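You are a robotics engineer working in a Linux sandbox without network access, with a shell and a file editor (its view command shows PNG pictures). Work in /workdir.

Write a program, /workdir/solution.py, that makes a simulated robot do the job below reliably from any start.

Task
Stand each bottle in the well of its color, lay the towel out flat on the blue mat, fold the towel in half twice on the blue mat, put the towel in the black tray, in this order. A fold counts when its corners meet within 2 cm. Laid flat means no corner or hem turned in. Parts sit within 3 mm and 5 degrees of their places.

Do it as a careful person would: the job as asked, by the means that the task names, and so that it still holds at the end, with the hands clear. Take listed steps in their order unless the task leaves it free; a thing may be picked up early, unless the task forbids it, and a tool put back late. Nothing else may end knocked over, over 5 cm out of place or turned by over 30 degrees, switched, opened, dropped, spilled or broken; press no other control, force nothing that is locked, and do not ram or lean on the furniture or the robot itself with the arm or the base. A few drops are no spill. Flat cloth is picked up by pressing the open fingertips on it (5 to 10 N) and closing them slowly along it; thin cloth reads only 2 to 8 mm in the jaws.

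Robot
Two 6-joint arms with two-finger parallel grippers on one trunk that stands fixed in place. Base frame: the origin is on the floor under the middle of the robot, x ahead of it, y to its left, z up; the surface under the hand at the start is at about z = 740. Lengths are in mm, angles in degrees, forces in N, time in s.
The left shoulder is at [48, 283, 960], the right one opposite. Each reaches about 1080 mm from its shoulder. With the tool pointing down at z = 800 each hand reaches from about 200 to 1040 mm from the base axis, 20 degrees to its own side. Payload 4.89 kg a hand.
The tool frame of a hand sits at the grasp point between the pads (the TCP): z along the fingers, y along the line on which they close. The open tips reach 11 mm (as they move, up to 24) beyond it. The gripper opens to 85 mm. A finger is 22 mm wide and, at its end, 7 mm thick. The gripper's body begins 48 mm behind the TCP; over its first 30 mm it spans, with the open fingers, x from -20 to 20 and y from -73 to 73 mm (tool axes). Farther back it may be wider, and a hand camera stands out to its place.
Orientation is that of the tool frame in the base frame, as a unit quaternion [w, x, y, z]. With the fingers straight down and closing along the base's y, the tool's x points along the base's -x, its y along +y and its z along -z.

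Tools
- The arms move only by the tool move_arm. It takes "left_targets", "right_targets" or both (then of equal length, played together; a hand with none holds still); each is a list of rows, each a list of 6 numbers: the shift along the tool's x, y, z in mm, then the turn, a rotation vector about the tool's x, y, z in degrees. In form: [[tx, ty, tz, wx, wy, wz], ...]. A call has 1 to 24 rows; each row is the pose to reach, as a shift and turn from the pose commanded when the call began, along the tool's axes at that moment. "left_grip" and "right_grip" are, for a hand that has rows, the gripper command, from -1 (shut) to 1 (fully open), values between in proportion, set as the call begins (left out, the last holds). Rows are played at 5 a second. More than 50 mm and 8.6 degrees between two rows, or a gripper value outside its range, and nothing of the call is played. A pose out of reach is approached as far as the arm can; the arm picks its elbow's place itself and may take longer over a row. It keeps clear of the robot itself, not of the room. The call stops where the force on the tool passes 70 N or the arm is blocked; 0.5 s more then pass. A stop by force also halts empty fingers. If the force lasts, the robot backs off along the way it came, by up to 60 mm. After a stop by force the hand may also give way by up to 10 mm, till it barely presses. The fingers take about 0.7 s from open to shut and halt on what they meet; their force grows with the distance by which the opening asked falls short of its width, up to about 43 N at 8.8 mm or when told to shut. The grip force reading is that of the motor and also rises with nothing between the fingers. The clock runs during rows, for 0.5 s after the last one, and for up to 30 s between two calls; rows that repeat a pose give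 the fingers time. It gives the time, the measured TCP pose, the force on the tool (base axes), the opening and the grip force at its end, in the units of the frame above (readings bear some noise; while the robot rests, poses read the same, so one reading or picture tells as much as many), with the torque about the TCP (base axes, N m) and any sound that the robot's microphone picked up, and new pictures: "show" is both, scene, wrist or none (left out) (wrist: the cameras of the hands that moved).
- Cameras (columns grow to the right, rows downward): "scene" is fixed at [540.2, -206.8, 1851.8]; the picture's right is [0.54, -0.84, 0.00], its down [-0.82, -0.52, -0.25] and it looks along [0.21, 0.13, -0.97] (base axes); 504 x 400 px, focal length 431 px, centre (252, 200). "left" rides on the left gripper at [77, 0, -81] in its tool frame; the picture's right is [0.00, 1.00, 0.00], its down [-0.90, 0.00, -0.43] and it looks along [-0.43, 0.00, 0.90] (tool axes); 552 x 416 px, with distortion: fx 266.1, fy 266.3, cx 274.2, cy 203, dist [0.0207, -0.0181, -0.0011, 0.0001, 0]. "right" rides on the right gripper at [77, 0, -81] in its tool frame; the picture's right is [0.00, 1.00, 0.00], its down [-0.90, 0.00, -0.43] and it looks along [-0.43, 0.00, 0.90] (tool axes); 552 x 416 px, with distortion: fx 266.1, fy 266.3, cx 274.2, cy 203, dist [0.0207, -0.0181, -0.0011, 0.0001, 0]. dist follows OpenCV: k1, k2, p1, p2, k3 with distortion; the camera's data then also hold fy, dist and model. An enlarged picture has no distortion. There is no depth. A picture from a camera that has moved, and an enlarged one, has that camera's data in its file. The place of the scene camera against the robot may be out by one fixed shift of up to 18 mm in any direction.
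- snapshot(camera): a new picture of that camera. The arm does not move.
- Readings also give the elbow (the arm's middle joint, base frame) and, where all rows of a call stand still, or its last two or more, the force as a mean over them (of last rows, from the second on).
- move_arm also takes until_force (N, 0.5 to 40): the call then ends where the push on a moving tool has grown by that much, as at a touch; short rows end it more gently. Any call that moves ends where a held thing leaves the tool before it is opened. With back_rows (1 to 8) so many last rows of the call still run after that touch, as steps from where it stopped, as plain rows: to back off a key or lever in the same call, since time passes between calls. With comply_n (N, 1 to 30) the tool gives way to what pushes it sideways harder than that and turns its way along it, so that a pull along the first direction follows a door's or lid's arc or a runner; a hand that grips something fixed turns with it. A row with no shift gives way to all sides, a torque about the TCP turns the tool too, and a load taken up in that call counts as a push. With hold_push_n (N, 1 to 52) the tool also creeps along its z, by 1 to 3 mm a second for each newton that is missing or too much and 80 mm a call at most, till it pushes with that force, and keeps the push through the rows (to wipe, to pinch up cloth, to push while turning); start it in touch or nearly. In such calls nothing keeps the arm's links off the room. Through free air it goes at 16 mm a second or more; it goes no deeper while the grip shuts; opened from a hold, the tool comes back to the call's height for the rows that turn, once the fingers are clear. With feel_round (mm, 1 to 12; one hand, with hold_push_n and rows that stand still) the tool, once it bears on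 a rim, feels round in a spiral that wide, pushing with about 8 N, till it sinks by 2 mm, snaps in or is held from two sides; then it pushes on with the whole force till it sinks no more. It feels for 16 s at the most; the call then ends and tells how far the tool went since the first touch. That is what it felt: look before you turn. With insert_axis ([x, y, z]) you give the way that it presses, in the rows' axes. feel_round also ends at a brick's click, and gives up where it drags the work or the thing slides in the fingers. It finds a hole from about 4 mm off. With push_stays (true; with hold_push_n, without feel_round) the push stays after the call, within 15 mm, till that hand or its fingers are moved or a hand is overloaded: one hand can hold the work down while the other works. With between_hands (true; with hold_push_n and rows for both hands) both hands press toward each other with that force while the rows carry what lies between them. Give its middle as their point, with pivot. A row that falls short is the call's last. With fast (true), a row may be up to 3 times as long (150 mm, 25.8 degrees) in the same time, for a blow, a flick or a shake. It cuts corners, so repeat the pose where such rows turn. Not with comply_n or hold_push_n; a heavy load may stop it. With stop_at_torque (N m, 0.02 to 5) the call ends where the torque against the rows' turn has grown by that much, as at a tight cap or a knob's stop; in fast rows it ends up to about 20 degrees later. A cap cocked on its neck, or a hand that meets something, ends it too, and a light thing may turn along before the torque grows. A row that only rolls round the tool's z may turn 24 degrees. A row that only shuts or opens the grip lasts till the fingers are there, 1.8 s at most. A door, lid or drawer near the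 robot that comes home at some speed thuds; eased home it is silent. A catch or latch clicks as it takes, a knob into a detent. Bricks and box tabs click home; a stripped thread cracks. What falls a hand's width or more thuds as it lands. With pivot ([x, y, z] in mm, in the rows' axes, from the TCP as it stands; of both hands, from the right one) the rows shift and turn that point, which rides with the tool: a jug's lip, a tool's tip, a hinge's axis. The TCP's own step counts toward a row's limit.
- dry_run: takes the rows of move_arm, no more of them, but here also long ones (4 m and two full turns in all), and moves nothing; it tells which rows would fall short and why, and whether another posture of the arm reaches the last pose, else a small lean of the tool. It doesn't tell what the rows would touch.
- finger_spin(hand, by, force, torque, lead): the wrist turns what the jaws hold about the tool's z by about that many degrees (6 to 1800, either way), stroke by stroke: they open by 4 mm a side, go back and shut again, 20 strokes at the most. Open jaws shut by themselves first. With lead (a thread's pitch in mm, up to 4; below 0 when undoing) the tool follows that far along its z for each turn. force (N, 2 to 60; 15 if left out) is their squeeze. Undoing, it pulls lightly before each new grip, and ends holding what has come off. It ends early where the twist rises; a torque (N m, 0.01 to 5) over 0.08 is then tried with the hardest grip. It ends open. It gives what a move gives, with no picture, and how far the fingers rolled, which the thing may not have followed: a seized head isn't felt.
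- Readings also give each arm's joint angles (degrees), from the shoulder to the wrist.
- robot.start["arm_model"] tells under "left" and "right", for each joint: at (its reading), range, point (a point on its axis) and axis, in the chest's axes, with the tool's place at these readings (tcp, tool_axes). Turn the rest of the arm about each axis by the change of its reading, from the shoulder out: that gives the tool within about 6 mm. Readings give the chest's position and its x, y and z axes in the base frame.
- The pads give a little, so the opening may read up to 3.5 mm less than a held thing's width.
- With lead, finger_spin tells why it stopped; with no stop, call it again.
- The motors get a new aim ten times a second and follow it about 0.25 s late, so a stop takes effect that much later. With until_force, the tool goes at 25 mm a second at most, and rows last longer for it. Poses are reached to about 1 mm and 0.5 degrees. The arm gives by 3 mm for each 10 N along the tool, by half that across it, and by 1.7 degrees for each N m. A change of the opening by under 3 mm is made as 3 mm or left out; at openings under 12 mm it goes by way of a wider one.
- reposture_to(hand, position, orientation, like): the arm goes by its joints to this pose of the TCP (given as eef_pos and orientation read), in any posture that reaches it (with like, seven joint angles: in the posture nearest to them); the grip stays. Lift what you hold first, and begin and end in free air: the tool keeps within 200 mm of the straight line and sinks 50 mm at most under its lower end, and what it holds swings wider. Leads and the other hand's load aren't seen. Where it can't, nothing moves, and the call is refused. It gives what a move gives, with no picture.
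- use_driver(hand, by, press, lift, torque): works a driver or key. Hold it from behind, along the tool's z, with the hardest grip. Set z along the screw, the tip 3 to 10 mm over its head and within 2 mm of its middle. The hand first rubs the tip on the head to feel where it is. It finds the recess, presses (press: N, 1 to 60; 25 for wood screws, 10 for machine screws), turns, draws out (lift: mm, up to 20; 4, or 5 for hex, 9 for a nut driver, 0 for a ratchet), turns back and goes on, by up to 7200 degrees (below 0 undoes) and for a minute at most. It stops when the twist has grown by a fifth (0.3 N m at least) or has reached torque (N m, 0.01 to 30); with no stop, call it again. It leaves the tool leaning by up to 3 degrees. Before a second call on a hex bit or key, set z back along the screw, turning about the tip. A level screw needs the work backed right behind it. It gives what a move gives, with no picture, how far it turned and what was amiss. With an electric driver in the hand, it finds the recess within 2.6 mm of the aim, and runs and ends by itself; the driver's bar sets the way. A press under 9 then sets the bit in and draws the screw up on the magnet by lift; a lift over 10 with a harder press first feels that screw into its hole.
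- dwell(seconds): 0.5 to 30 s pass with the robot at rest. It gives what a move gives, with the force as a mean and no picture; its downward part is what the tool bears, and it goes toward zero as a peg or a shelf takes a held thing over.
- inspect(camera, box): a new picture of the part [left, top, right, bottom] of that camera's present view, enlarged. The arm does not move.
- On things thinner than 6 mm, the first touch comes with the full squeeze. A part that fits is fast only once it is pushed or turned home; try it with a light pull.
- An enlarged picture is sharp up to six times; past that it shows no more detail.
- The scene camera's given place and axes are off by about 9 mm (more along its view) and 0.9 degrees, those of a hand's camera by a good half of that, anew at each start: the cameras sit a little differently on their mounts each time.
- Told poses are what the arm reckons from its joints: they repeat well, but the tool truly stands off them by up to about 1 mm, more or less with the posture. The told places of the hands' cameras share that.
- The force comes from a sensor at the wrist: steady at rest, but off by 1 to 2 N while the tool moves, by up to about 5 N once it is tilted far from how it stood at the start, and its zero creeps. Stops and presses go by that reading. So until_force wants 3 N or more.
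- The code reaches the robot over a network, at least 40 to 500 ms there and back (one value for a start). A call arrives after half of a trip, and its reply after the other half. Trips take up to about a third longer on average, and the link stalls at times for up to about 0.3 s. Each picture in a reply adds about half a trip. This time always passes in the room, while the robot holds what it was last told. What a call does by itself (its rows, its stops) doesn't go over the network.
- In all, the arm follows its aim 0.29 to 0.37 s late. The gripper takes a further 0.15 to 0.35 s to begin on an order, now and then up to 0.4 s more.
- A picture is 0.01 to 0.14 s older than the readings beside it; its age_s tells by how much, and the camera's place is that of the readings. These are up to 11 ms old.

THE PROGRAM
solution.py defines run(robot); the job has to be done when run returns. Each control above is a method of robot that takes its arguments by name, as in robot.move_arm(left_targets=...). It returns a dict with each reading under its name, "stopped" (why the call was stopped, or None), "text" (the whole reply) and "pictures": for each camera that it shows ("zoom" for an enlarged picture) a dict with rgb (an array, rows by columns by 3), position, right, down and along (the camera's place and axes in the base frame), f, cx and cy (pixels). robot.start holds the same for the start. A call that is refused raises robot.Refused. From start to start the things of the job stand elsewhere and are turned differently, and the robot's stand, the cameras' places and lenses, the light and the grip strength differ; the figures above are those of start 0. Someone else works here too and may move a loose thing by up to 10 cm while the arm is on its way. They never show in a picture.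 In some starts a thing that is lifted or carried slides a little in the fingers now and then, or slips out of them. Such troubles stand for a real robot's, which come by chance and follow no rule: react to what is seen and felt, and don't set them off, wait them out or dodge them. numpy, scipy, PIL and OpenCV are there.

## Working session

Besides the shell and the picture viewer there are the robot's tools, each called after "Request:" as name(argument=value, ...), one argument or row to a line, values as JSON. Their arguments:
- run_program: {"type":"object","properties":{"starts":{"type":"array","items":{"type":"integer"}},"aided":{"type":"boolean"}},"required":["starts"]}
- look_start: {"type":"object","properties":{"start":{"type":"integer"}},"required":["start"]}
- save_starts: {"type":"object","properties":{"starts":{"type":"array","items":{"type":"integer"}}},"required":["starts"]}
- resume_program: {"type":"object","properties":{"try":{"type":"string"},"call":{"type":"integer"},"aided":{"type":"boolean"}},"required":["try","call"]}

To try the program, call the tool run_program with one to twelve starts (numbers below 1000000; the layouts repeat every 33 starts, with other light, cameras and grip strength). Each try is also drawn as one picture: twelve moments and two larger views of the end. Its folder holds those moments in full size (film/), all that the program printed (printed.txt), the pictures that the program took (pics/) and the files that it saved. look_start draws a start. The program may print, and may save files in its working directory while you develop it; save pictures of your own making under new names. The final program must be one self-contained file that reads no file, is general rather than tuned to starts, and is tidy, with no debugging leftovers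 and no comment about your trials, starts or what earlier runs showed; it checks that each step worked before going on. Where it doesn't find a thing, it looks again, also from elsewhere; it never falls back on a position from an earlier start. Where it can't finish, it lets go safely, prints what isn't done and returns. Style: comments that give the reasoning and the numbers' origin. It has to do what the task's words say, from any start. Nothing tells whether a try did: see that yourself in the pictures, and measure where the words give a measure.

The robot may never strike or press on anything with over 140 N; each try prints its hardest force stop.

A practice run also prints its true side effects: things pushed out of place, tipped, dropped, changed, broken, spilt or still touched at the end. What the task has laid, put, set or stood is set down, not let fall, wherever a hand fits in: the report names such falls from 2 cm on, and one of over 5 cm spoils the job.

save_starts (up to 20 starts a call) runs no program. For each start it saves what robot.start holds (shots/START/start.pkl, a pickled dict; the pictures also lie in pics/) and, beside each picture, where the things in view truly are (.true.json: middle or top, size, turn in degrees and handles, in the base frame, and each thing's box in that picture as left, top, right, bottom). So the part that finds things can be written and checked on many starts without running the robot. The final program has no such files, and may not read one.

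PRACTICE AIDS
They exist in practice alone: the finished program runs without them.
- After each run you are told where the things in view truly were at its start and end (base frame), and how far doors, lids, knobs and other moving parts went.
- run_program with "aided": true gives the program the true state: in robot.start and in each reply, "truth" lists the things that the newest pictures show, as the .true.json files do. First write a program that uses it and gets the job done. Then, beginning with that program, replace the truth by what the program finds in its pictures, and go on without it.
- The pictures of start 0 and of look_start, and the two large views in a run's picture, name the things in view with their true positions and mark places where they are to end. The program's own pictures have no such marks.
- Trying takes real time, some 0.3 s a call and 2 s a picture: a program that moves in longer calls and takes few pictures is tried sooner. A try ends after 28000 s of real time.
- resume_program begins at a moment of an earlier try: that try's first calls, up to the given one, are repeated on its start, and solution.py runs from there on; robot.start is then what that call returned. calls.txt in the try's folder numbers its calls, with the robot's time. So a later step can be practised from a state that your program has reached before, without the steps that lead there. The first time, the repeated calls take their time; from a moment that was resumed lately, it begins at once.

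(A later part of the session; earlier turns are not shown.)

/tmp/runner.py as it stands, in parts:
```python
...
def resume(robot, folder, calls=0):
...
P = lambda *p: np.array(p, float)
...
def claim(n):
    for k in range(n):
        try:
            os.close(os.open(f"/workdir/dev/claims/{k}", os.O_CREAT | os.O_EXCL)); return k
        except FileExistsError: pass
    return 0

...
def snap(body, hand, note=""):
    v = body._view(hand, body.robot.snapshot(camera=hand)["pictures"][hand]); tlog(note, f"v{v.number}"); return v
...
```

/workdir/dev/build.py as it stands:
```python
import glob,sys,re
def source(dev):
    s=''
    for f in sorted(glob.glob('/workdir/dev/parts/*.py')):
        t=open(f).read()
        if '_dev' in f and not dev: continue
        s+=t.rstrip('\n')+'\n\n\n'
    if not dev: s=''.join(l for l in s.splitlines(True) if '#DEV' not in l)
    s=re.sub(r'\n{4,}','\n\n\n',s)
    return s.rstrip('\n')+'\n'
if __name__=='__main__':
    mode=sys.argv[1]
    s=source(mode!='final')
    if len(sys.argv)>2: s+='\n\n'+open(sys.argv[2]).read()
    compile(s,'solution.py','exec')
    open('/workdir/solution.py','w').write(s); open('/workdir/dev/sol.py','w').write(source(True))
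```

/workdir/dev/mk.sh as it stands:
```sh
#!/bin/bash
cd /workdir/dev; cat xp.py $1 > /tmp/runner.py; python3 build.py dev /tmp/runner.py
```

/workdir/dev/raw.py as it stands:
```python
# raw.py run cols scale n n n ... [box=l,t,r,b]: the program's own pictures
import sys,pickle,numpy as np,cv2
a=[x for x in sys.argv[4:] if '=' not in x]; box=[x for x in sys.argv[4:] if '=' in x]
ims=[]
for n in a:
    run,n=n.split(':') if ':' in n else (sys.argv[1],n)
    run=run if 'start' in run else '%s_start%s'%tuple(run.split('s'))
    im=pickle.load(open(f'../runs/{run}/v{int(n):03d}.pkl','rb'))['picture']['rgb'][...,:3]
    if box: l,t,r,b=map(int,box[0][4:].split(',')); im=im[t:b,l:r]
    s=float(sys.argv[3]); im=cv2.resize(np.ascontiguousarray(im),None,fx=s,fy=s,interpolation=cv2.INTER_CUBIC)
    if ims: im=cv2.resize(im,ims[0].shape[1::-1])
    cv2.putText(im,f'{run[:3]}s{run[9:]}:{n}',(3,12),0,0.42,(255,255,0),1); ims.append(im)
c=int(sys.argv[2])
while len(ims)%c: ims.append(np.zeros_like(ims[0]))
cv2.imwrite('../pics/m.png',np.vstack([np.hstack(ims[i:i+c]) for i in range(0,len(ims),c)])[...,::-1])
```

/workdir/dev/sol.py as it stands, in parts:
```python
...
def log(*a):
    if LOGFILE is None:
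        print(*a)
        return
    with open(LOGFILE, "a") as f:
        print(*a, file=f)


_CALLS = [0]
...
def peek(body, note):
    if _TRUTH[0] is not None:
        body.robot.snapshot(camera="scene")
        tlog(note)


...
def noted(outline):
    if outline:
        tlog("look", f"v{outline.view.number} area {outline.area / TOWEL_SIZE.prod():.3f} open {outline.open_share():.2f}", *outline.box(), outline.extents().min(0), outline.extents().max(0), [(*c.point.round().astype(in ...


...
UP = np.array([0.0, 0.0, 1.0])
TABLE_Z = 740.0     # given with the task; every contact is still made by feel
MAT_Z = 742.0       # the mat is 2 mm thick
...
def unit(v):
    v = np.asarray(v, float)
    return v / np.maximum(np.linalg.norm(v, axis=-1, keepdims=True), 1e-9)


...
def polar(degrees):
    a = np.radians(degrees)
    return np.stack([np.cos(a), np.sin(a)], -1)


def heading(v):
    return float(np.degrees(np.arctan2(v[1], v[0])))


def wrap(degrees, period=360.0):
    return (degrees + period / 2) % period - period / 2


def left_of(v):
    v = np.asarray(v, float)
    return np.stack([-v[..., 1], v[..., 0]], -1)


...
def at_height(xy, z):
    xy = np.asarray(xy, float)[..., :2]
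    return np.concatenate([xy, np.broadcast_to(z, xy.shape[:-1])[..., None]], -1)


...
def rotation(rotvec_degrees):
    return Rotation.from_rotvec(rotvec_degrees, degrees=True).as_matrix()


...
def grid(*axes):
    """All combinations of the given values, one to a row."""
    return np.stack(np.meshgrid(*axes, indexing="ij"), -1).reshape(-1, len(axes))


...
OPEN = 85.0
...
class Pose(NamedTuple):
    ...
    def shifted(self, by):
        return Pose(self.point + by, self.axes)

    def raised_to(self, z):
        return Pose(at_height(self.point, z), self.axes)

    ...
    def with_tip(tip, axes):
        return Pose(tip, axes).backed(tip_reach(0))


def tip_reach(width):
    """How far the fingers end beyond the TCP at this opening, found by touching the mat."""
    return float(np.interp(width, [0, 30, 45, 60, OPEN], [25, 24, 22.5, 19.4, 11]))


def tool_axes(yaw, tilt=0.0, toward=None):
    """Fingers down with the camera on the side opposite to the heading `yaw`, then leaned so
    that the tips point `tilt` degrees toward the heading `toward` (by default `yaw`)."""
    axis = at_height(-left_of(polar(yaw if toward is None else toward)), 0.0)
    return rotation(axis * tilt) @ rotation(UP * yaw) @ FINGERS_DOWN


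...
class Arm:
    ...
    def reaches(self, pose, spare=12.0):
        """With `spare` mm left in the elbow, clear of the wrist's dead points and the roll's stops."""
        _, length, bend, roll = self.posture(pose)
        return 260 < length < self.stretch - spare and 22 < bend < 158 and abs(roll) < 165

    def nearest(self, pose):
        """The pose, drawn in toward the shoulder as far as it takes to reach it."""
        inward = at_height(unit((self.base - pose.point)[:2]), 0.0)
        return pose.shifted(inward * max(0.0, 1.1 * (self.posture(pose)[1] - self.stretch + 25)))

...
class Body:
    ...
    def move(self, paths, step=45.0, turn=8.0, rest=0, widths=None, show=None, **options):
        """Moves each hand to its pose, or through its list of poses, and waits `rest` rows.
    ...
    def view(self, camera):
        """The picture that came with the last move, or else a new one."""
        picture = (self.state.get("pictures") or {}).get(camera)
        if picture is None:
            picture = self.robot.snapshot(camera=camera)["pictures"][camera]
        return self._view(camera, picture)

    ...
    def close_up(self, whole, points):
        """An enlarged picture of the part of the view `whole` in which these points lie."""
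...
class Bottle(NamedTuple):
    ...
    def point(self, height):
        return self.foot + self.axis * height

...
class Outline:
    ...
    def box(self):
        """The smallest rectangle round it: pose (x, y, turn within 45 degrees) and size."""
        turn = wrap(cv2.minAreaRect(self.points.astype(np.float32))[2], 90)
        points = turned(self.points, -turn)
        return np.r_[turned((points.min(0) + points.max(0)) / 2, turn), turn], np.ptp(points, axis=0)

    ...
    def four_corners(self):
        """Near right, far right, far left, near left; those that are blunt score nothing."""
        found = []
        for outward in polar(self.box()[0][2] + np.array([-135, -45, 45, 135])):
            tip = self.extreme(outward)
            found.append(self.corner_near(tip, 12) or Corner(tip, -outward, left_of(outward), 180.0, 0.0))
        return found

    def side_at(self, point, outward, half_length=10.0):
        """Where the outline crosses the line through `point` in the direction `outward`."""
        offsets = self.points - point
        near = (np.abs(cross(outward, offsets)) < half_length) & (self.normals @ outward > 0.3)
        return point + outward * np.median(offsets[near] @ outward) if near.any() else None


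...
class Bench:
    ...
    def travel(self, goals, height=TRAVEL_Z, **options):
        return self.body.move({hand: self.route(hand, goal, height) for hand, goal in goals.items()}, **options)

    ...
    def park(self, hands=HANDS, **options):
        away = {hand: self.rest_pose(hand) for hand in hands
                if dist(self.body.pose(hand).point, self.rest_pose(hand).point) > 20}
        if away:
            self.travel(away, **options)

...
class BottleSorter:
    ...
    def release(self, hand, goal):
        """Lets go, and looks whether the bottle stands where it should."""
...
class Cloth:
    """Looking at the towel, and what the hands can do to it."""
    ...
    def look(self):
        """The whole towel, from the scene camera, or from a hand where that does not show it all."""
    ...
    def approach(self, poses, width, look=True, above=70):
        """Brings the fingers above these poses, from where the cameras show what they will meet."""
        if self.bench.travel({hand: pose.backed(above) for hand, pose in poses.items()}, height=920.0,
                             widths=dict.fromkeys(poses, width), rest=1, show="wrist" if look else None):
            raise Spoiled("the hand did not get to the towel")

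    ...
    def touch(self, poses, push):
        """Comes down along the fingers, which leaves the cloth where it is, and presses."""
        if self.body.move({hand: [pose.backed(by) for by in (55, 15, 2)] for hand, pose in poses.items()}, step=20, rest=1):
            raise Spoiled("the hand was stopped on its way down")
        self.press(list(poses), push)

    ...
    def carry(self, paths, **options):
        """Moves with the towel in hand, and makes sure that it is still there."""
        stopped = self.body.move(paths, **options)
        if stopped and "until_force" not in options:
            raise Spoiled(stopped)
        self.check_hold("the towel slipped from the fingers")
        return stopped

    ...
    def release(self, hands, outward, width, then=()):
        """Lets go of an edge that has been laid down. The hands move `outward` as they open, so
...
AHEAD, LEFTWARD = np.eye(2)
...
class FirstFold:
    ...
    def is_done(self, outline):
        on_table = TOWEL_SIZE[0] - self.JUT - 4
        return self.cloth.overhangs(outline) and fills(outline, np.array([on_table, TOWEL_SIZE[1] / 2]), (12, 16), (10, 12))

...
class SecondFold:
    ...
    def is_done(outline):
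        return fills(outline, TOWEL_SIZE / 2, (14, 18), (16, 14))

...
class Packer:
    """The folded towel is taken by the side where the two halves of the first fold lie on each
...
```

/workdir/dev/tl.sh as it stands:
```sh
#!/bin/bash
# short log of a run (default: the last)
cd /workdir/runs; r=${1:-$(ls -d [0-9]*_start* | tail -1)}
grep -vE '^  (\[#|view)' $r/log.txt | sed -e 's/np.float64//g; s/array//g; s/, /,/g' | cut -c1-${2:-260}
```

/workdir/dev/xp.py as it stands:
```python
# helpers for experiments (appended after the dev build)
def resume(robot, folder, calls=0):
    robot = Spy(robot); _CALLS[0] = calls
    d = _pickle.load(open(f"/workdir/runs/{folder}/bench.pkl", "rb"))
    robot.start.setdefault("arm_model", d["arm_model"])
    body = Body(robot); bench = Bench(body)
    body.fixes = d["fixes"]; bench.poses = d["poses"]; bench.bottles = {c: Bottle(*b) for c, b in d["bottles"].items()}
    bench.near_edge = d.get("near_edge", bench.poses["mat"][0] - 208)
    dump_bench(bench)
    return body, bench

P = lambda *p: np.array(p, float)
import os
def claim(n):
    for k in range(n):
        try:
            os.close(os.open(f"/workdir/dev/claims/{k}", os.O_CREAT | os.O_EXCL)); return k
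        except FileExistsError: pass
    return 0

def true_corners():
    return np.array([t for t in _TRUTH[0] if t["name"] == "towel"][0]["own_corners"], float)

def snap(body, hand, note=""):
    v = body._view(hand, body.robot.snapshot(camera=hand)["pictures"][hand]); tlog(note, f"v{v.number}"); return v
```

View /workdir/pics/m.png

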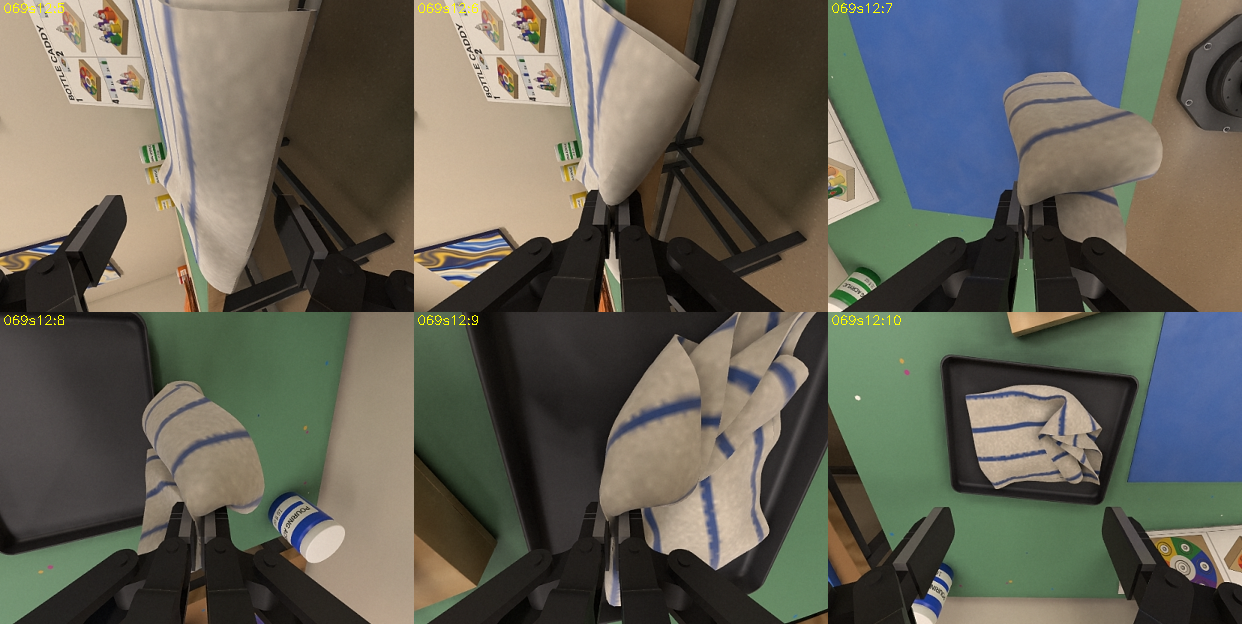

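```bash
cd /workdir/dev; cat > r3.py <<'E'
def face(tip, pitch, turn=0.0, toe=0.0, lean=0.0):
    axes = rotation([0, -lean, 0]) @ rotation(turn * UP) @ rotation([0, 90 - pitch, 0]) @ rotation(toe * UP) @ tool_axes(-90, 90, 0)
    return Pose.with_tip(np.array(tip, float), axes)

def over(bench, along, z, pitch):
    arm, tray = bench.body.arms["right"], bench.poses["tray"]
    turn = wrap(tray[2], 180) + 90
    tip = at_height(tray[:2] + along * polar(turn), z)
    for lean in np.arange(0, 60, 2):
        pose = face(tip, pitch, turn, 0, lean)
        if arm.reaches(pose): break
    log("lean", along, lean)
    return arm.nearest(pose)

def shallow(cloth, edge, inward, D, side, slope=10.0, push=5.0):
    body = cloth.body; W = D + 8
    axes = tool_axes(heading(inward) - 90 * side, slope, heading(inward)); s = abs(axes[2, 1])
    grip = Pose(at_height(edge + (D - W / 2) * inward, MAT_Z + (W / 2 + 7) * s + 1) - tip_reach(W) * axes[:, 2], axes)
    cloth.approach({"right": grip}, W, look=False)
    cloth.touch({"right": grip}, push); cloth.holding.add("right")
    start = body.pose("right")
    for opening in np.linspace(W, 0, int(np.ceil(W / 12)) + 1)[1:]:
        aim = start.shifted(at_height(inward * (W - max(opening, 4)) / 2, 0.0)).raised_to(body.pose("right").point[2])
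        body.move({"right": aim}, rest=1, widths={"right": opening}, hold_push_n=push)
    snap(body, "right", "scooped")

def scene(cloth):
    cloth.bench.park(rest=1)
    whole = cloth.body.view("scene")
    outline = cloth.outline(cloth.body.close_up(whole, at_height(grid([520, 860], [-220, 220]), MAT_Z)), P(700, 0), 300); noted(outline)
    return outline

def run(robot):
    body, bench = resume(robot, "066_start12", 183)
    cloth = Cloth(bench); packer = Packer(cloth)
    k = claim(4); side = 1
    D, inset, jut, R = [(16, 25, 42, 183), (16, 25, 42, 183)][k]
    log("variant", D, inset, jut, R)
    E = bench.near_edge
    try:
        outline = cloth.look()
        pose, _ = outline.box(); inward = polar(pose[2])
        closed = outline.side_at(pose[:2] - 40 * inward, side * left_of(inward), 20)
        edge = outline.side_at(closed - side * inset * left_of(inward), -inward, 12)
        shallow(cloth, edge, inward, D, side)
        here = body.pose("right").shifted(5 * UP)
        dx = E - jut + inset - here.tip[0]
        # arc whose chord has that dx
        a = np.linspace(0, 90, 10); mid = np.degrees(np.arccos(dx / (R * np.sqrt(2)))); log("chord heading", mid, "dx", dx)
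        steps = polar(-side * (mid + 45 - (a[1:] + a[:-1]) / 2)) * 2 * R * np.sin(np.radians(5))
        path = [here] + [Pose.with_tip(here.tip + at_height(p, 0.0), rotation(side * t * UP) @ here.axes) for p, t in zip(np.cumsum(steps, 0), a[1:])]
        cloth.carry({"right": path[:6]}, step=12); snap(body, "right", "halfway")
        cloth.carry({"right": path[6:]}, step=12, rest=1)
        snap(body, "right", "dragged")
        cloth.release(["right"], -side * LEFTWARD, 30.0)
        outline = scene(cloth)
        _, fr, fl, _ = (c.point for c in outline.four_corners())
        axis = -left_of(unit(fl - fr)); m = (fl + fr) / 2
        y = m[1] - axis[1] / axis[0] * (m[0] - E); turn = heading(axis); depth = 198 - (m[0] - E + 5) / axis[0]
        log("turn", turn, "y", y, "depth", depth)
        at = lambda x, z, p: face((E + x, y + x * axis[1], TABLE_Z + z), p, turn, 0)
        bench.travel({"right": at(-50, 90, 45)}, height=900.0, widths={"right": OPEN})
        body.move({"right": [at(-45, 0, 68), at(7, 0, 68)]}, step=15, rest=1, show="wrist"); body.view("right")
        body.move({"right": at(-1, 5, 68)}, widths={"right": 45.0})
        body.move({"right": at(-5, 5, 68)}, rest=3, widths={"right": 0.0}); cloth.holding.add("right")
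        snap(body, "right", "gripped")
        cloth.carry({"right": [at(3, 45, 55), at(55, 120, 30), at(135, 195, 10)]}, step=18, rest=3)
        snap(body, "right"); peek(body, "hanging")
        cloth.carry({"right": [over(bench, 270, 935, 10)]}, step=22, rest=3)
        snap(body, "right", "beside the tray")
        cloth.carry({"right": [over(bench, u, TABLE_Z + z, t) for u, z, t in ((262, 150, 15), (190, 95, 30), (120, 75, 35))]}, step=14)
        snap(body, "right", "at the rim")
        cloth.carry({"right": [over(bench, u, TABLE_Z + z, t) for u, z, t in ((30, 65, 35), (-35, 38, 33), (depth - 99, 20, 30))]}, step=12, rest=1)
        snap(body, "right", "in the tray")
        cloth.release(["right"], polar(wrap(bench.poses["tray"][2], 180) - 90), 30.0)
        log("tray", packer.is_done())
    except Spoiled as e: log("SPOILED", e)
    log("calls", _CALLS[0])
E
rm -f claims/*; ./mk.sh r3.py; python3 -c "import sys; sys.path.insert(0,'/workdir'); import solution"
```

```text
(no output)
```

Request:
resume_program(
  try="066_start12",
  call=183,
  aided=true,
)

```text
start 12: the program ran to its end; ended at 530 s after 37 calls; force stops 0; side effects: none; picture: runs/070_start12/film.png
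truly, at the start (base frame, mm): color wheel caddy middle [693.0, -364.0, 758.0], turned 13.0 degrees; white squeeze bottle middle [786.0, 2.0, 798.0], turned 166.0 degrees; red squeeze bottle middle [925.0, 39.0, 798.0], turned 22.0 degrees; orange squeeze bottle middle [830.0, -162.0, 798.0], turned 179.0 degrees; yellow squeeze bottle middle [913.0, -148.0, 798.0], turned 59.0 degrees; green squeeze bottle middle [679.0, 35.0, 798.0], turned 78.0 degrees; blue squeeze bottle middle [773.0, -81.0, 798.0], turned 124.0 degrees; purple squeeze bottle middle [910.0, -52.0, 798.0], turned -178.0 degrees; towel middle [826.0, 359.0, 760.0], its own corners [[809.0, 337.0, 753.0], [912.0, 256.0, 758.0], [873.0, 362.0, 758.0], [728.0, 466.0, 741.0]], 27% lying open; blue mat top [815.0, -15.0, 742.0], turned -90.0 degrees; linen tray top [925.0, -398.0, 744.0], turned -96.0 degrees; black tray middle [925.0, -398.0, 752.0], turned -96.0 degrees
truly, at the end (base frame, mm): color wheel caddy middle [693.0, -364.0, 758.0], turned 13.0 degrees; white squeeze bottle middle [693.0, -365.0, 804.0], turned 166.0 degrees; red squeeze bottle middle [709.0, -312.0, 804.0], turned 92.0 degrees; orange squeeze bottle middle [747.0, -351.0, 804.0], turned -161.0 degrees; yellow squeeze bottle middle [731.0, -405.0, 804.0], turned 59.0 degrees; green squeeze bottle middle [678.0, -416.0, 804.0], turned 62.0 degrees; blue squeeze bottle middle [640.0, -377.0, 804.0], turned 134.0 degrees; purple squeeze bottle middle [656.0, -324.0, 804.0], turned 147.0 degrees; towel middle [928.0, -367.0, 755.0], its own corners [[865.0, -300.0, 754.0], [923.0, -233.0, 765.0], [923.0, -238.0, 757.0], [867.0, -303.0, 761.0]], 27% lying open; blue mat top [815.0, -15.0, 742.0], turned -90.0 degrees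; linen tray top [925.0, -398.0, 744.0], turned -96.0 degrees; black tray middle [925.0, -398.0, 752.0], turned -96.0 degrees; blue paint jar middle [1240.0, -621.0, 791.0], turned -108.0 degrees
```

```bash
/workdir/dev/tl.sh "" 150 | tail -n +3; cd /workdir/dev; grep -B2 -E "scooped|gripped" ../runs/070_start12/log.txt | grep '^  \['| cut -c1-120; python3 raw.py 070s12 4 0.6 4 5 7 9 10 12 13 14
```

```text
T #192 scooped [[870,-99,746],[872,-99,745],[869,-91,743],[867,-95,752]] 0.25 767.0 d01 2 d23 10 d03 8 d12 9 max 10 v3
chord heading 132.23509364683605 dx -173.95941171549134
T #194 halfway [[820,-8,746],[822,-7,745],[815,-5,743],[814,-9,752]] 0.25 767.0 d01 2 d23 10 d03 9 d12 8 max 11 v4
T #196 dragged [[735,15,746],[736,17,745],[730,14,743],[731,11,752]] 0.24 767.0 d01 2 d23 10 d03 8 d12 7 max 10 v5
T #198 opened [[735,15,746],[736,17,745],[730,14,743],[731,10,752]] 0.25 759.0 d01 2 d23 10 d03 9 d12 7 max 11
T #202 look [[735,15,746],[736,17,745],[730,14,743],[731,10,752]] 0.25 759.0 d01 2 d23 10 d03 9 d12 7 max 11 v7 area 0.192 open 0.79 [662.1 -60.4   1.
turn 2.2483744798592524 y -64.61875207199952 depth 36.46001370760433
T #207 gripped [[735,15,746],[736,17,745],[730,14,743],[731,10,752]] 0.25 763.0 d01 2 d23 10 d03 9 d12 7 max 11 v9
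T #209  [[689,-9,768],[731,17,744],[725,13,743],[710,-14,772]] 0.12 959.0 d01 55 d23 42 d03 22 d12 7 max 55 v10
T #210 hanging [[686,-13,768],[731,17,744],[725,13,743],[708,-16,771]] 0.12 959.0 d01 59 d23 44 d03 22 d12 7 max 59
lean 270 10
T #212 beside the tray [[895,-138,763],[879,-93,745],[882,-101,743],[914,-118,768]] 0.12 962.0 d01 51 d23 44 d03 28 d12 9 max 51 v11
lean 262 6
lean 190 0
lean 120 0
T #214 at the rim [[885,-162,752],[885,-107,744],[889,-110,743],[903,-143,746]] 0.21 839.0 d01 56 d23 36 d03 27 d12 5 max 56 v12
lean 30 0
lean -35 0
lean -62.53998629239567 0
T #216 in the tray [[866,-299,753],[924,-232,762],[924,-239,752],[867,-302,761]] 0.25 783.0 d01 89 d23 85 d03 9 d12 12 max 90 v13
T #218 opened [[865,-300,754],[923,-233,764],[923,-238,757],[867,-303,761]] 0.26 780.0 d01 89 d23 86 d03 8 d12 9 max 90
T #220 look [[865,-300,754],[923,-233,765],[923,-238,757],[867,-303,761]] 0.27 773.0 d01 89 d23 86 d03 8 d12 9 max 90 v14 area 0.288 open 0.20 [ 913.4
fills [-47.4 -72.8] [-6.5 41.3] [11.1 76.5] [16.6 82. ] 1.154
tray False
calls 220
  [#191 476.5s/45] R[734.7  72.3 769.6] e[-1.  -0.4  0.3] F[-1.9 -0.4  6.6] w4.8 T[1.  8.1 0.4] lev10.09 {'hold_push_n':
  [#206 505.3s/180] R[553.8 -65.6 755. ] e[-0.2  0.1  0.6] F[ 0.1 -2.6  0.6] w11.3 {'right_grip': -1.0} 
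```

View /workdir/pics/m.png

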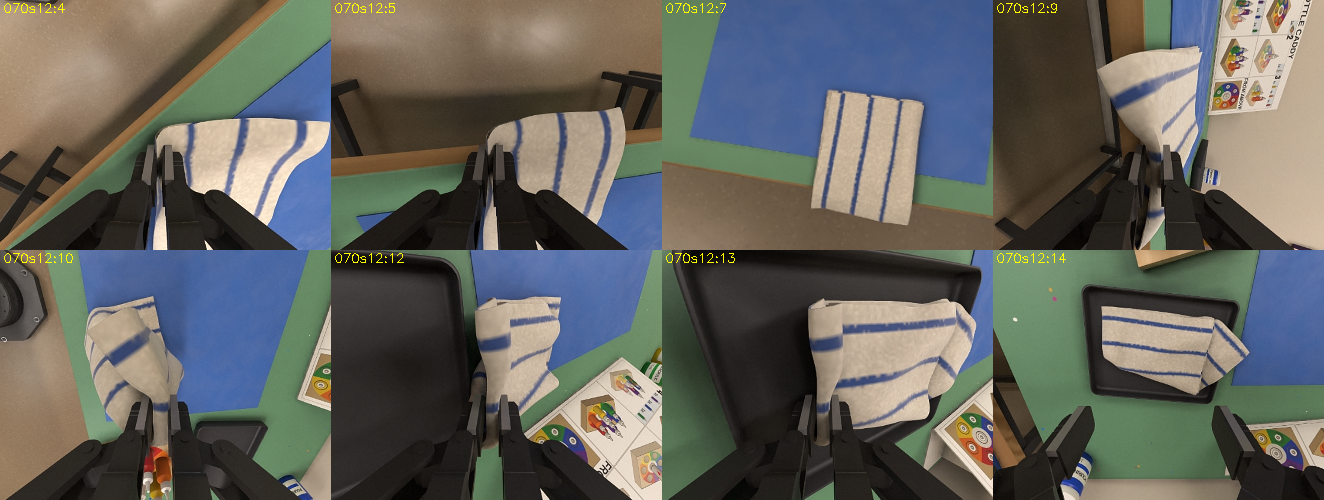

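```bash
cd /workdir/dev; wc -l parts/*.py; cat parts/00_head.py parts/05_dev.py parts/20_motion.py
```

```text
     7 parts/00_head.py
   111 parts/05_dev.py
   327 parts/10_vision.py
   215 parts/20_motion.py
   118 parts/30_bottle_vision.py
   180 parts/35_cloth_vision.py
   239 parts/40_bench.py
   265 parts/50_bottles.py
   236 parts/60_cloth.py
   166 parts/70_spread.py
    95 parts/75_hem.py
   164 parts/80_fold.py
    65 parts/85_tray.py
    75 parts/90_run.py
  2263 total
import itertools
from typing import NamedTuple

import cv2
import numpy as np
from scipy.optimize import least_squares
from scipy.spatial.transform import Rotation
import time as _time, pickle as _pickle
_T0 = _time.time()
_NV = [0]
LOGFILE = "log.txt"
np.set_printoptions(precision=1, suppress=True, linewidth=220)


def log(*a):
    if LOGFILE is None:
        print(*a)
        return
    with open(LOGFILE, "a") as f:
        print(*a, file=f)


_CALLS = [0]


def log_state(b, aims, options):
    r = b.state
    extra = [l for l in r["text"].split("\n") if not l.startswith(("clock", "left", "right", "chest"))]
    log(f"  [#{_CALLS[0]} {r['clock']:.1f}s/{_time.time() - _T0:.0f}]",
        *[f"{h[0].upper()}{np.array(r[h + '_eef_pos'])} e{np.array(r[h + '_eef_pos']) - aims[h]} F{np.array(r[h + '_force'])} w{r[h + '_width']}"
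          + (f" T{100 * np.array(r[h + '_ft_torque']) @ b.pose(h).axes} lev{np.degrees(b.pose(h).axes[2, 1]):.2f}" if "hold_push_n" in options else "") for h in aims],
        {k: (round(v, 2) if isinstance(v, float) else v) for k, v in options.items()} or "", extra or "")


class DevStop(BaseException):
    pass


LIMIT = [1e9]


def keep_view(view, picture, b):
    _NV[0] += 1
    view.number = _NV[0]
    if _time.time() - _T0 > LIMIT[0]:
        raise DevStop()
    log(f"  view {_NV[0]} {view.camera}")
    with open(f"v{_NV[0]:03d}.pkl", "wb") as f:
        _pickle.dump(dict(camera=view.camera, picture=picture, fix=b.fixes[view.camera], gain=view.gain,
                          state={**{k: v for k, v in b.state.items() if k != "pictures"}, "truth": _TRUTH[0]}), f)


def truth(b, name):
    for t in _TRUTH[0] or []:
        if name in t["name"]:
            return t.get("own_corners") or (t.get("centre") or t.get("top"), t.get("yaw"), t.get("tilt"))
    return ''


_TRUTH = [None]


class Spy:
    def __init__(self, robot):
        self._r, self.start, self.Refused = robot, robot.start, robot.Refused

    def __getattr__(self, name):
        def call(**k):
            _CALLS[0] += 1
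            r = getattr(self._r, name)(**k)
            if r.get("truth"):
                _TRUTH[0] = r["truth"]
            return r
        return call


def tlog(note, *more):
    for t in _TRUTH[0] or []:
        if t["name"] == "towel":
            c = np.array(t["own_corners"])
            d = np.linalg.norm(c[:, None] - c[None], axis=2)
            return log(f"T #{_CALLS[0]} {note}", c.astype(int).tolist(), t["lies_open"], t["top_z"], "d01 %.0f d23 %.0f d03 %.0f d12 %.0f max %.0f" % (d[0, 1], d[2, 3], d[0, 3], d[1, 2], d.max()), *more)
    log(f"T #{_CALLS[0]} {note} no truth", *more)


def peek(body, note):
    if _TRUTH[0] is not None:
        body.robot.snapshot(camera="scene")
        tlog(note)


def dump_bench(bench):
    _pickle.dump(dict(fixes=bench.body.fixes, poses=bench.poses, near_edge=bench.near_edge, bottles={c: tuple(b) for c, b in bench.bottles.items()},
                      arm_model=bench.body.robot.start["arm_model"]), open("bench.pkl", "wb"))


MAX_STEPS = [14]


def STEP_HOOK(job):
    MAX_STEPS[0] -= 1
    if MAX_STEPS[0] < 0:
        raise DevStop()


def noted(outline):
    if outline:
        tlog("look", f"v{outline.view.number} area {outline.area / TOWEL_SIZE.prod():.3f} open {outline.open_share():.2f}", *outline.box(), outline.extents().min(0), outline.extents().max(0), [(*c.point.round().astype(int).tolist(), round(c.score, 1)) for c in outline.corners])


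SHOTS = [False]


def shot(body, note):
    if SHOTS[0]:
        for hand in SHOTS[0]:
            body._view(hand, body.robot.snapshot(camera=hand)["pictures"][hand])
        tlog(note)
# ---------------------------------------------------------------- arms

HANDS = ("left", "right")
SIDE = {"left": 1.0, "right": -1.0}
OTHER_HAND = {"left": "right", "right": "left"}
FINGERS_DOWN = np.diag([-1.0, 1.0, -1.0])
CAMERA_IN_TOOL = np.array([77.0, 0.0, -81.0])
OPEN = 85.0
FINGER_HALF = 11.0


class Pose(NamedTuple):
    point: np.ndarray
    axes: np.ndarray

    def shifted(self, by):
        return Pose(self.point + by, self.axes)

    def raised_to(self, z):
        return Pose(at_height(self.point, z), self.axes)

    def backed(self, by):
        return self.shifted(-by * self.axes[:, 2])

    @property
    def tip(self):
        """Where the fingers end when they are shut."""
        return self.point + tip_reach(0) * self.axes[:, 2]

    @staticmethod
    def with_tip(tip, axes):
        return Pose(tip, axes).backed(tip_reach(0))


def tip_reach(width):
    """How far the fingers end beyond the TCP at this opening, found by touching the mat."""
    return float(np.interp(width, [0, 30, 45, 60, OPEN], [25, 24, 22.5, 19.4, 11]))


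def tool_axes(yaw, tilt=0.0, toward=None):
    """Fingers down with the camera on the side opposite to the heading `yaw`, then leaned so
    that the tips point `tilt` degrees toward the heading `toward` (by default `yaw`)."""
    axis = at_height(-left_of(polar(yaw if toward is None else toward)), 0.0)
    return rotation(axis * tilt) @ rotation(UP * yaw) @ FINGERS_DOWN


def turn_between(a, b):
    """Rotation vector (degrees) of the shortest turn from direction a to direction b."""
    axis = np.cross(a, b)
    return unit(axis) * np.degrees(np.arctan2(np.linalg.norm(axis), np.dot(a, b)))


class Arm:
    """Reach of one arm in its working posture (elbow up), from the robot's own arm model."""

    def __init__(self, hand, start):
        model = start["arm_model"][hand]
        joints, axes = np.array(model["point"], float), np.array(model["axis"], float)
        self.base = np.array(start["chest position"], float) + joints[0]
        self.sideways = (joints[5] - joints[0]) @ axes[1]       # of the wrist from the arm's plane
        self.stretch = sum(np.linalg.norm(np.cross(joints[b] - joints[a], axes[1])) for a, b in ((1, 3), (3, 4)))
        self.wrist = abs((joints[6] - joints[5]) @ axes[5])
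        self.hand = abs((model["tcp"] - joints[5]) @ axes[6])

    def posture(self, pose):
        """Heading of the arm's plane, length of the stretched part, and the last two joints."""
        z = pose.axes[:, 2]
        centre = pose.point - self.hand * z - self.base
        radius = max(np.hypot(*centre[:2]), abs(self.sideways) + 1)
        plane = heading(centre) - np.degrees(np.arcsin(self.sideways / radius))
        across = at_height(left_of(polar(plane)), 0.0)
        link = unit(np.cross(z, across))
        length = np.linalg.norm(centre - across * self.sideways - link * self.wrist)
        roll = np.degrees(np.arctan2(pose.axes[:, 1] @ link, -pose.axes[:, 0] @ link))
        return plane, length, np.degrees(np.arccos(z @ across)), roll

    def reaches(self, pose, spare=12.0):
        """With `spare` mm left in the elbow, clear of the wrist's dead points and the roll's stops."""
        _, length, bend, roll = self.posture(pose)
        return 260 < length < self.stretch - spare and 22 < bend < 158 and abs(roll) < 165

    def nearest(self, pose):
        """The pose, drawn in toward the shoulder as far as it takes to reach it."""
        inward = at_height(unit((self.base - pose.point)[:2]), 0.0)
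        return pose.shifted(inward * max(0.0, 1.1 * (self.posture(pose)[1] - self.stretch + 25)))

    def leaning(self, tip, yaw, toward=None):
        """The pose with the shut fingers' tips at this point, leaned away from the shoulder (or
        `toward` a heading) as little as it takes to reach it: 45 degrees add 140 mm at the table
        and 220 mm high above it."""
        for tilt in range(0, 65, 5):
            pose = Pose.with_tip(tip, tool_axes(yaw, tilt, heading(tip - self.base) if toward is None else toward))
            if self.posture(pose)[1] < self.stretch - 25:
                break
        return self.nearest(pose)

    def coordinates(self, pose):
        """Point, lean and yaw. The yaw is counted so that a straight blend of two such
        vectors never takes the roll joint across its stop."""
        lean = turn_between(-UP, pose.axes[:, 2])
        yaw = heading(-(rotation(-lean) @ pose.axes)[:, 0])
        plane, _, _, roll = self.posture(pose)
        near = plane - roll
        return np.r_[pose.point, lean, near + wrap(yaw - near)]

    @staticmethod
    def pose(coordinates):
        return Pose(coordinates[:3], rotation(coordinates[3:6]) @ tool_axes(coordinates[6]))


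class Body:
    """The robot: moves in the base frame, and pictures with the cameras' measured fixes."""

    def __init__(self, robot):
        self.robot = robot
        self.state = robot.start
        self.arms = {hand: Arm(hand, robot.start) for hand in HANDS}
        self.fixes = {camera: np.zeros(6) for camera in MOUNT_ERROR}
        self.gains = {}

    def pose(self, hand):
        w, x, y, z = self.state[hand + "_orientation"]
        return Pose(np.array(self.state[hand + "_eef_pos"], float), Rotation.from_quat([x, y, z, w]).as_matrix())

    def width(self, hand):
        return self.state[hand + "_width"]

    def force(self, hand):
        return np.array(self.state[hand + "_force"], float)

    def _rows(self, paths, step, turn):
        """Cuts the paths (lists of poses, equally long) into rows of at most `step` mm and `turn` degrees."""
        knots = {hand: np.array([self.arms[hand].coordinates(p) for p in [self.pose(hand), *path]])
                 for hand, path in paths.items()}
        counts = 1
        for k in knots.values():
            change = np.diff(k, axis=0)
            angle = np.linalg.norm(change[:, 3:6], axis=1) + np.abs(change[:, 6])
            need = np.maximum(np.linalg.norm(change[:, :3], axis=1) / step, angle / turn)
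            counts = np.maximum(counts, np.ceil(need - 1e-6).astype(int))
        times = np.concatenate([i + np.arange(1, n + 1) / n for i, n in enumerate(counts)])
        if len(times) > 2:      # ease into the end, so that the arm does not swing past it
            times = np.r_[times[:-1], times[-1] - 0.3 * (times[-1] - times[-2]), times[-1]]
        return {hand: [Arm.pose(np.array([np.interp(t, np.arange(len(k)), c) for c in k.T])) for t in times]
                for hand, k in knots.items()}

    def move(self, paths, step=45.0, turn=8.0, rest=0, widths=None, show=None, **options):
        """Moves each hand to its pose, or through its list of poses, and waits `rest` rows.
        Returns why the robot stopped early, or None."""
        paths = {hand: [path] if isinstance(path, Pose) else list(path) for hand, path in paths.items()}
        rows = {hand: r + r[-1:] * rest for hand, r in self._rows(paths, step, turn).items()}
        for hand, width in (widths or {}).items():
            options[hand + "_grip"] = float(np.clip(2 * width / OPEN - 1, -1, 1))
        origin = {hand: self.pose(hand) for hand in rows}
        total = len(next(iter(rows.values())))
        for first in range(0, total, 24):
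            call = dict(options)
            for hand, (point, axes) in origin.items():
                part = rows[hand][first:first + 24]
                call[hand + "_targets"] = [[*map(float, (p.point - point) @ axes), *map(float, rotvec(axes.T @ p.axes))]
                                           for p in part]
                origin[hand] = part[-1]
            if show and first + 24 >= total:
                call["show"] = show
            self.state = self.robot.move_arm(**call)
            log_state(self, {h: r[-1].point for h, r in rows.items()}, options)  #DEV
            if self.state["stopped"]:
                return self.state["stopped"]
            if "hold_push_n" not in options and any(dist(self.pose(h).point, origin[h].point) > 12 for h in rows):
                return "out of reach"
        return None

    def stay(self, hands, rows=1, **options):
        """Rows that stand still: to open or shut the fingers, or to press."""
        return self.move({hand: self.pose(hand) for hand in hands}, rest=rows - 1, **options)

    def settle(self, hand, pose, within=0.7):
        """Makes up for the millimetre or so by which a move falls beside its aim."""
        for _ in range(2):
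            if dist(self.pose(hand).point, pose.point) > within:
                self.move({hand: pose}, rest=1)

    def view(self, camera):
        """The picture that came with the last move, or else a new one."""
        picture = (self.state.get("pictures") or {}).get(camera)
        if picture is None:
            picture = self.robot.snapshot(camera=camera)["pictures"][camera]
        return self._view(camera, picture)

    def _view(self, camera, picture):
        view = View(camera, picture, self.fixes[camera], self.gains.get(camera))
        self.gains[camera] = view.gain
        keep_view(view, picture, self)  #DEV
        return view

    def close_up(self, whole, points):
        """An enlarged picture of the part of the view `whole` in which these points lie."""
        pixels = whole.project(points).reshape(-1, 2)
        size = np.array(whole.labels.shape[::-1], float)
        half = size / 2 * np.clip((np.ptp(pixels, axis=0) / size).max(), 1 / 6, 1)
        middle = np.clip((pixels.min(0) + pixels.max(0)) / 2, half, size - half)
        box = [int(round(c)) for c in (*(middle - half), *(middle + half))]
        return self._view(whole.camera, self.robot.inspect(camera=whole.camera, box=box)["pictures"]["zoom"])


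def hand_points(width):
    """Points on the outside of a hand (tool frame): fingers, their links, body and camera."""
    parts = [grid([-11, 0, 11], side * (width / 2 + np.array([0, thick])), [z])
             for side in (-1, 1) for z, thick in ((22, 7), (10, 9), (-2, 11), (-14, 14))]
    parts += [grid([-15, 0, 15], side * (width / 2 + np.linspace(0, thick, 4)), [z])
              for side in (-1, 1) for z, thick in ((-24, 20), (-36, 28))]
    parts.append(grid([-20, 0, 20], np.linspace(-68, 68, 12), [-48, -63, -78]))
    parts.append(grid(np.linspace(-38, 38, 7), np.linspace(-38, 38, 7), [-80, -110, -140]))
    parts.append(CAMERA_IN_TOOL + grid([-24, -12, 0, 12, 24], [-24, -12, 0, 12, 24], [-30, -10, 10]))
    return np.concatenate(parts).astype(float)
```

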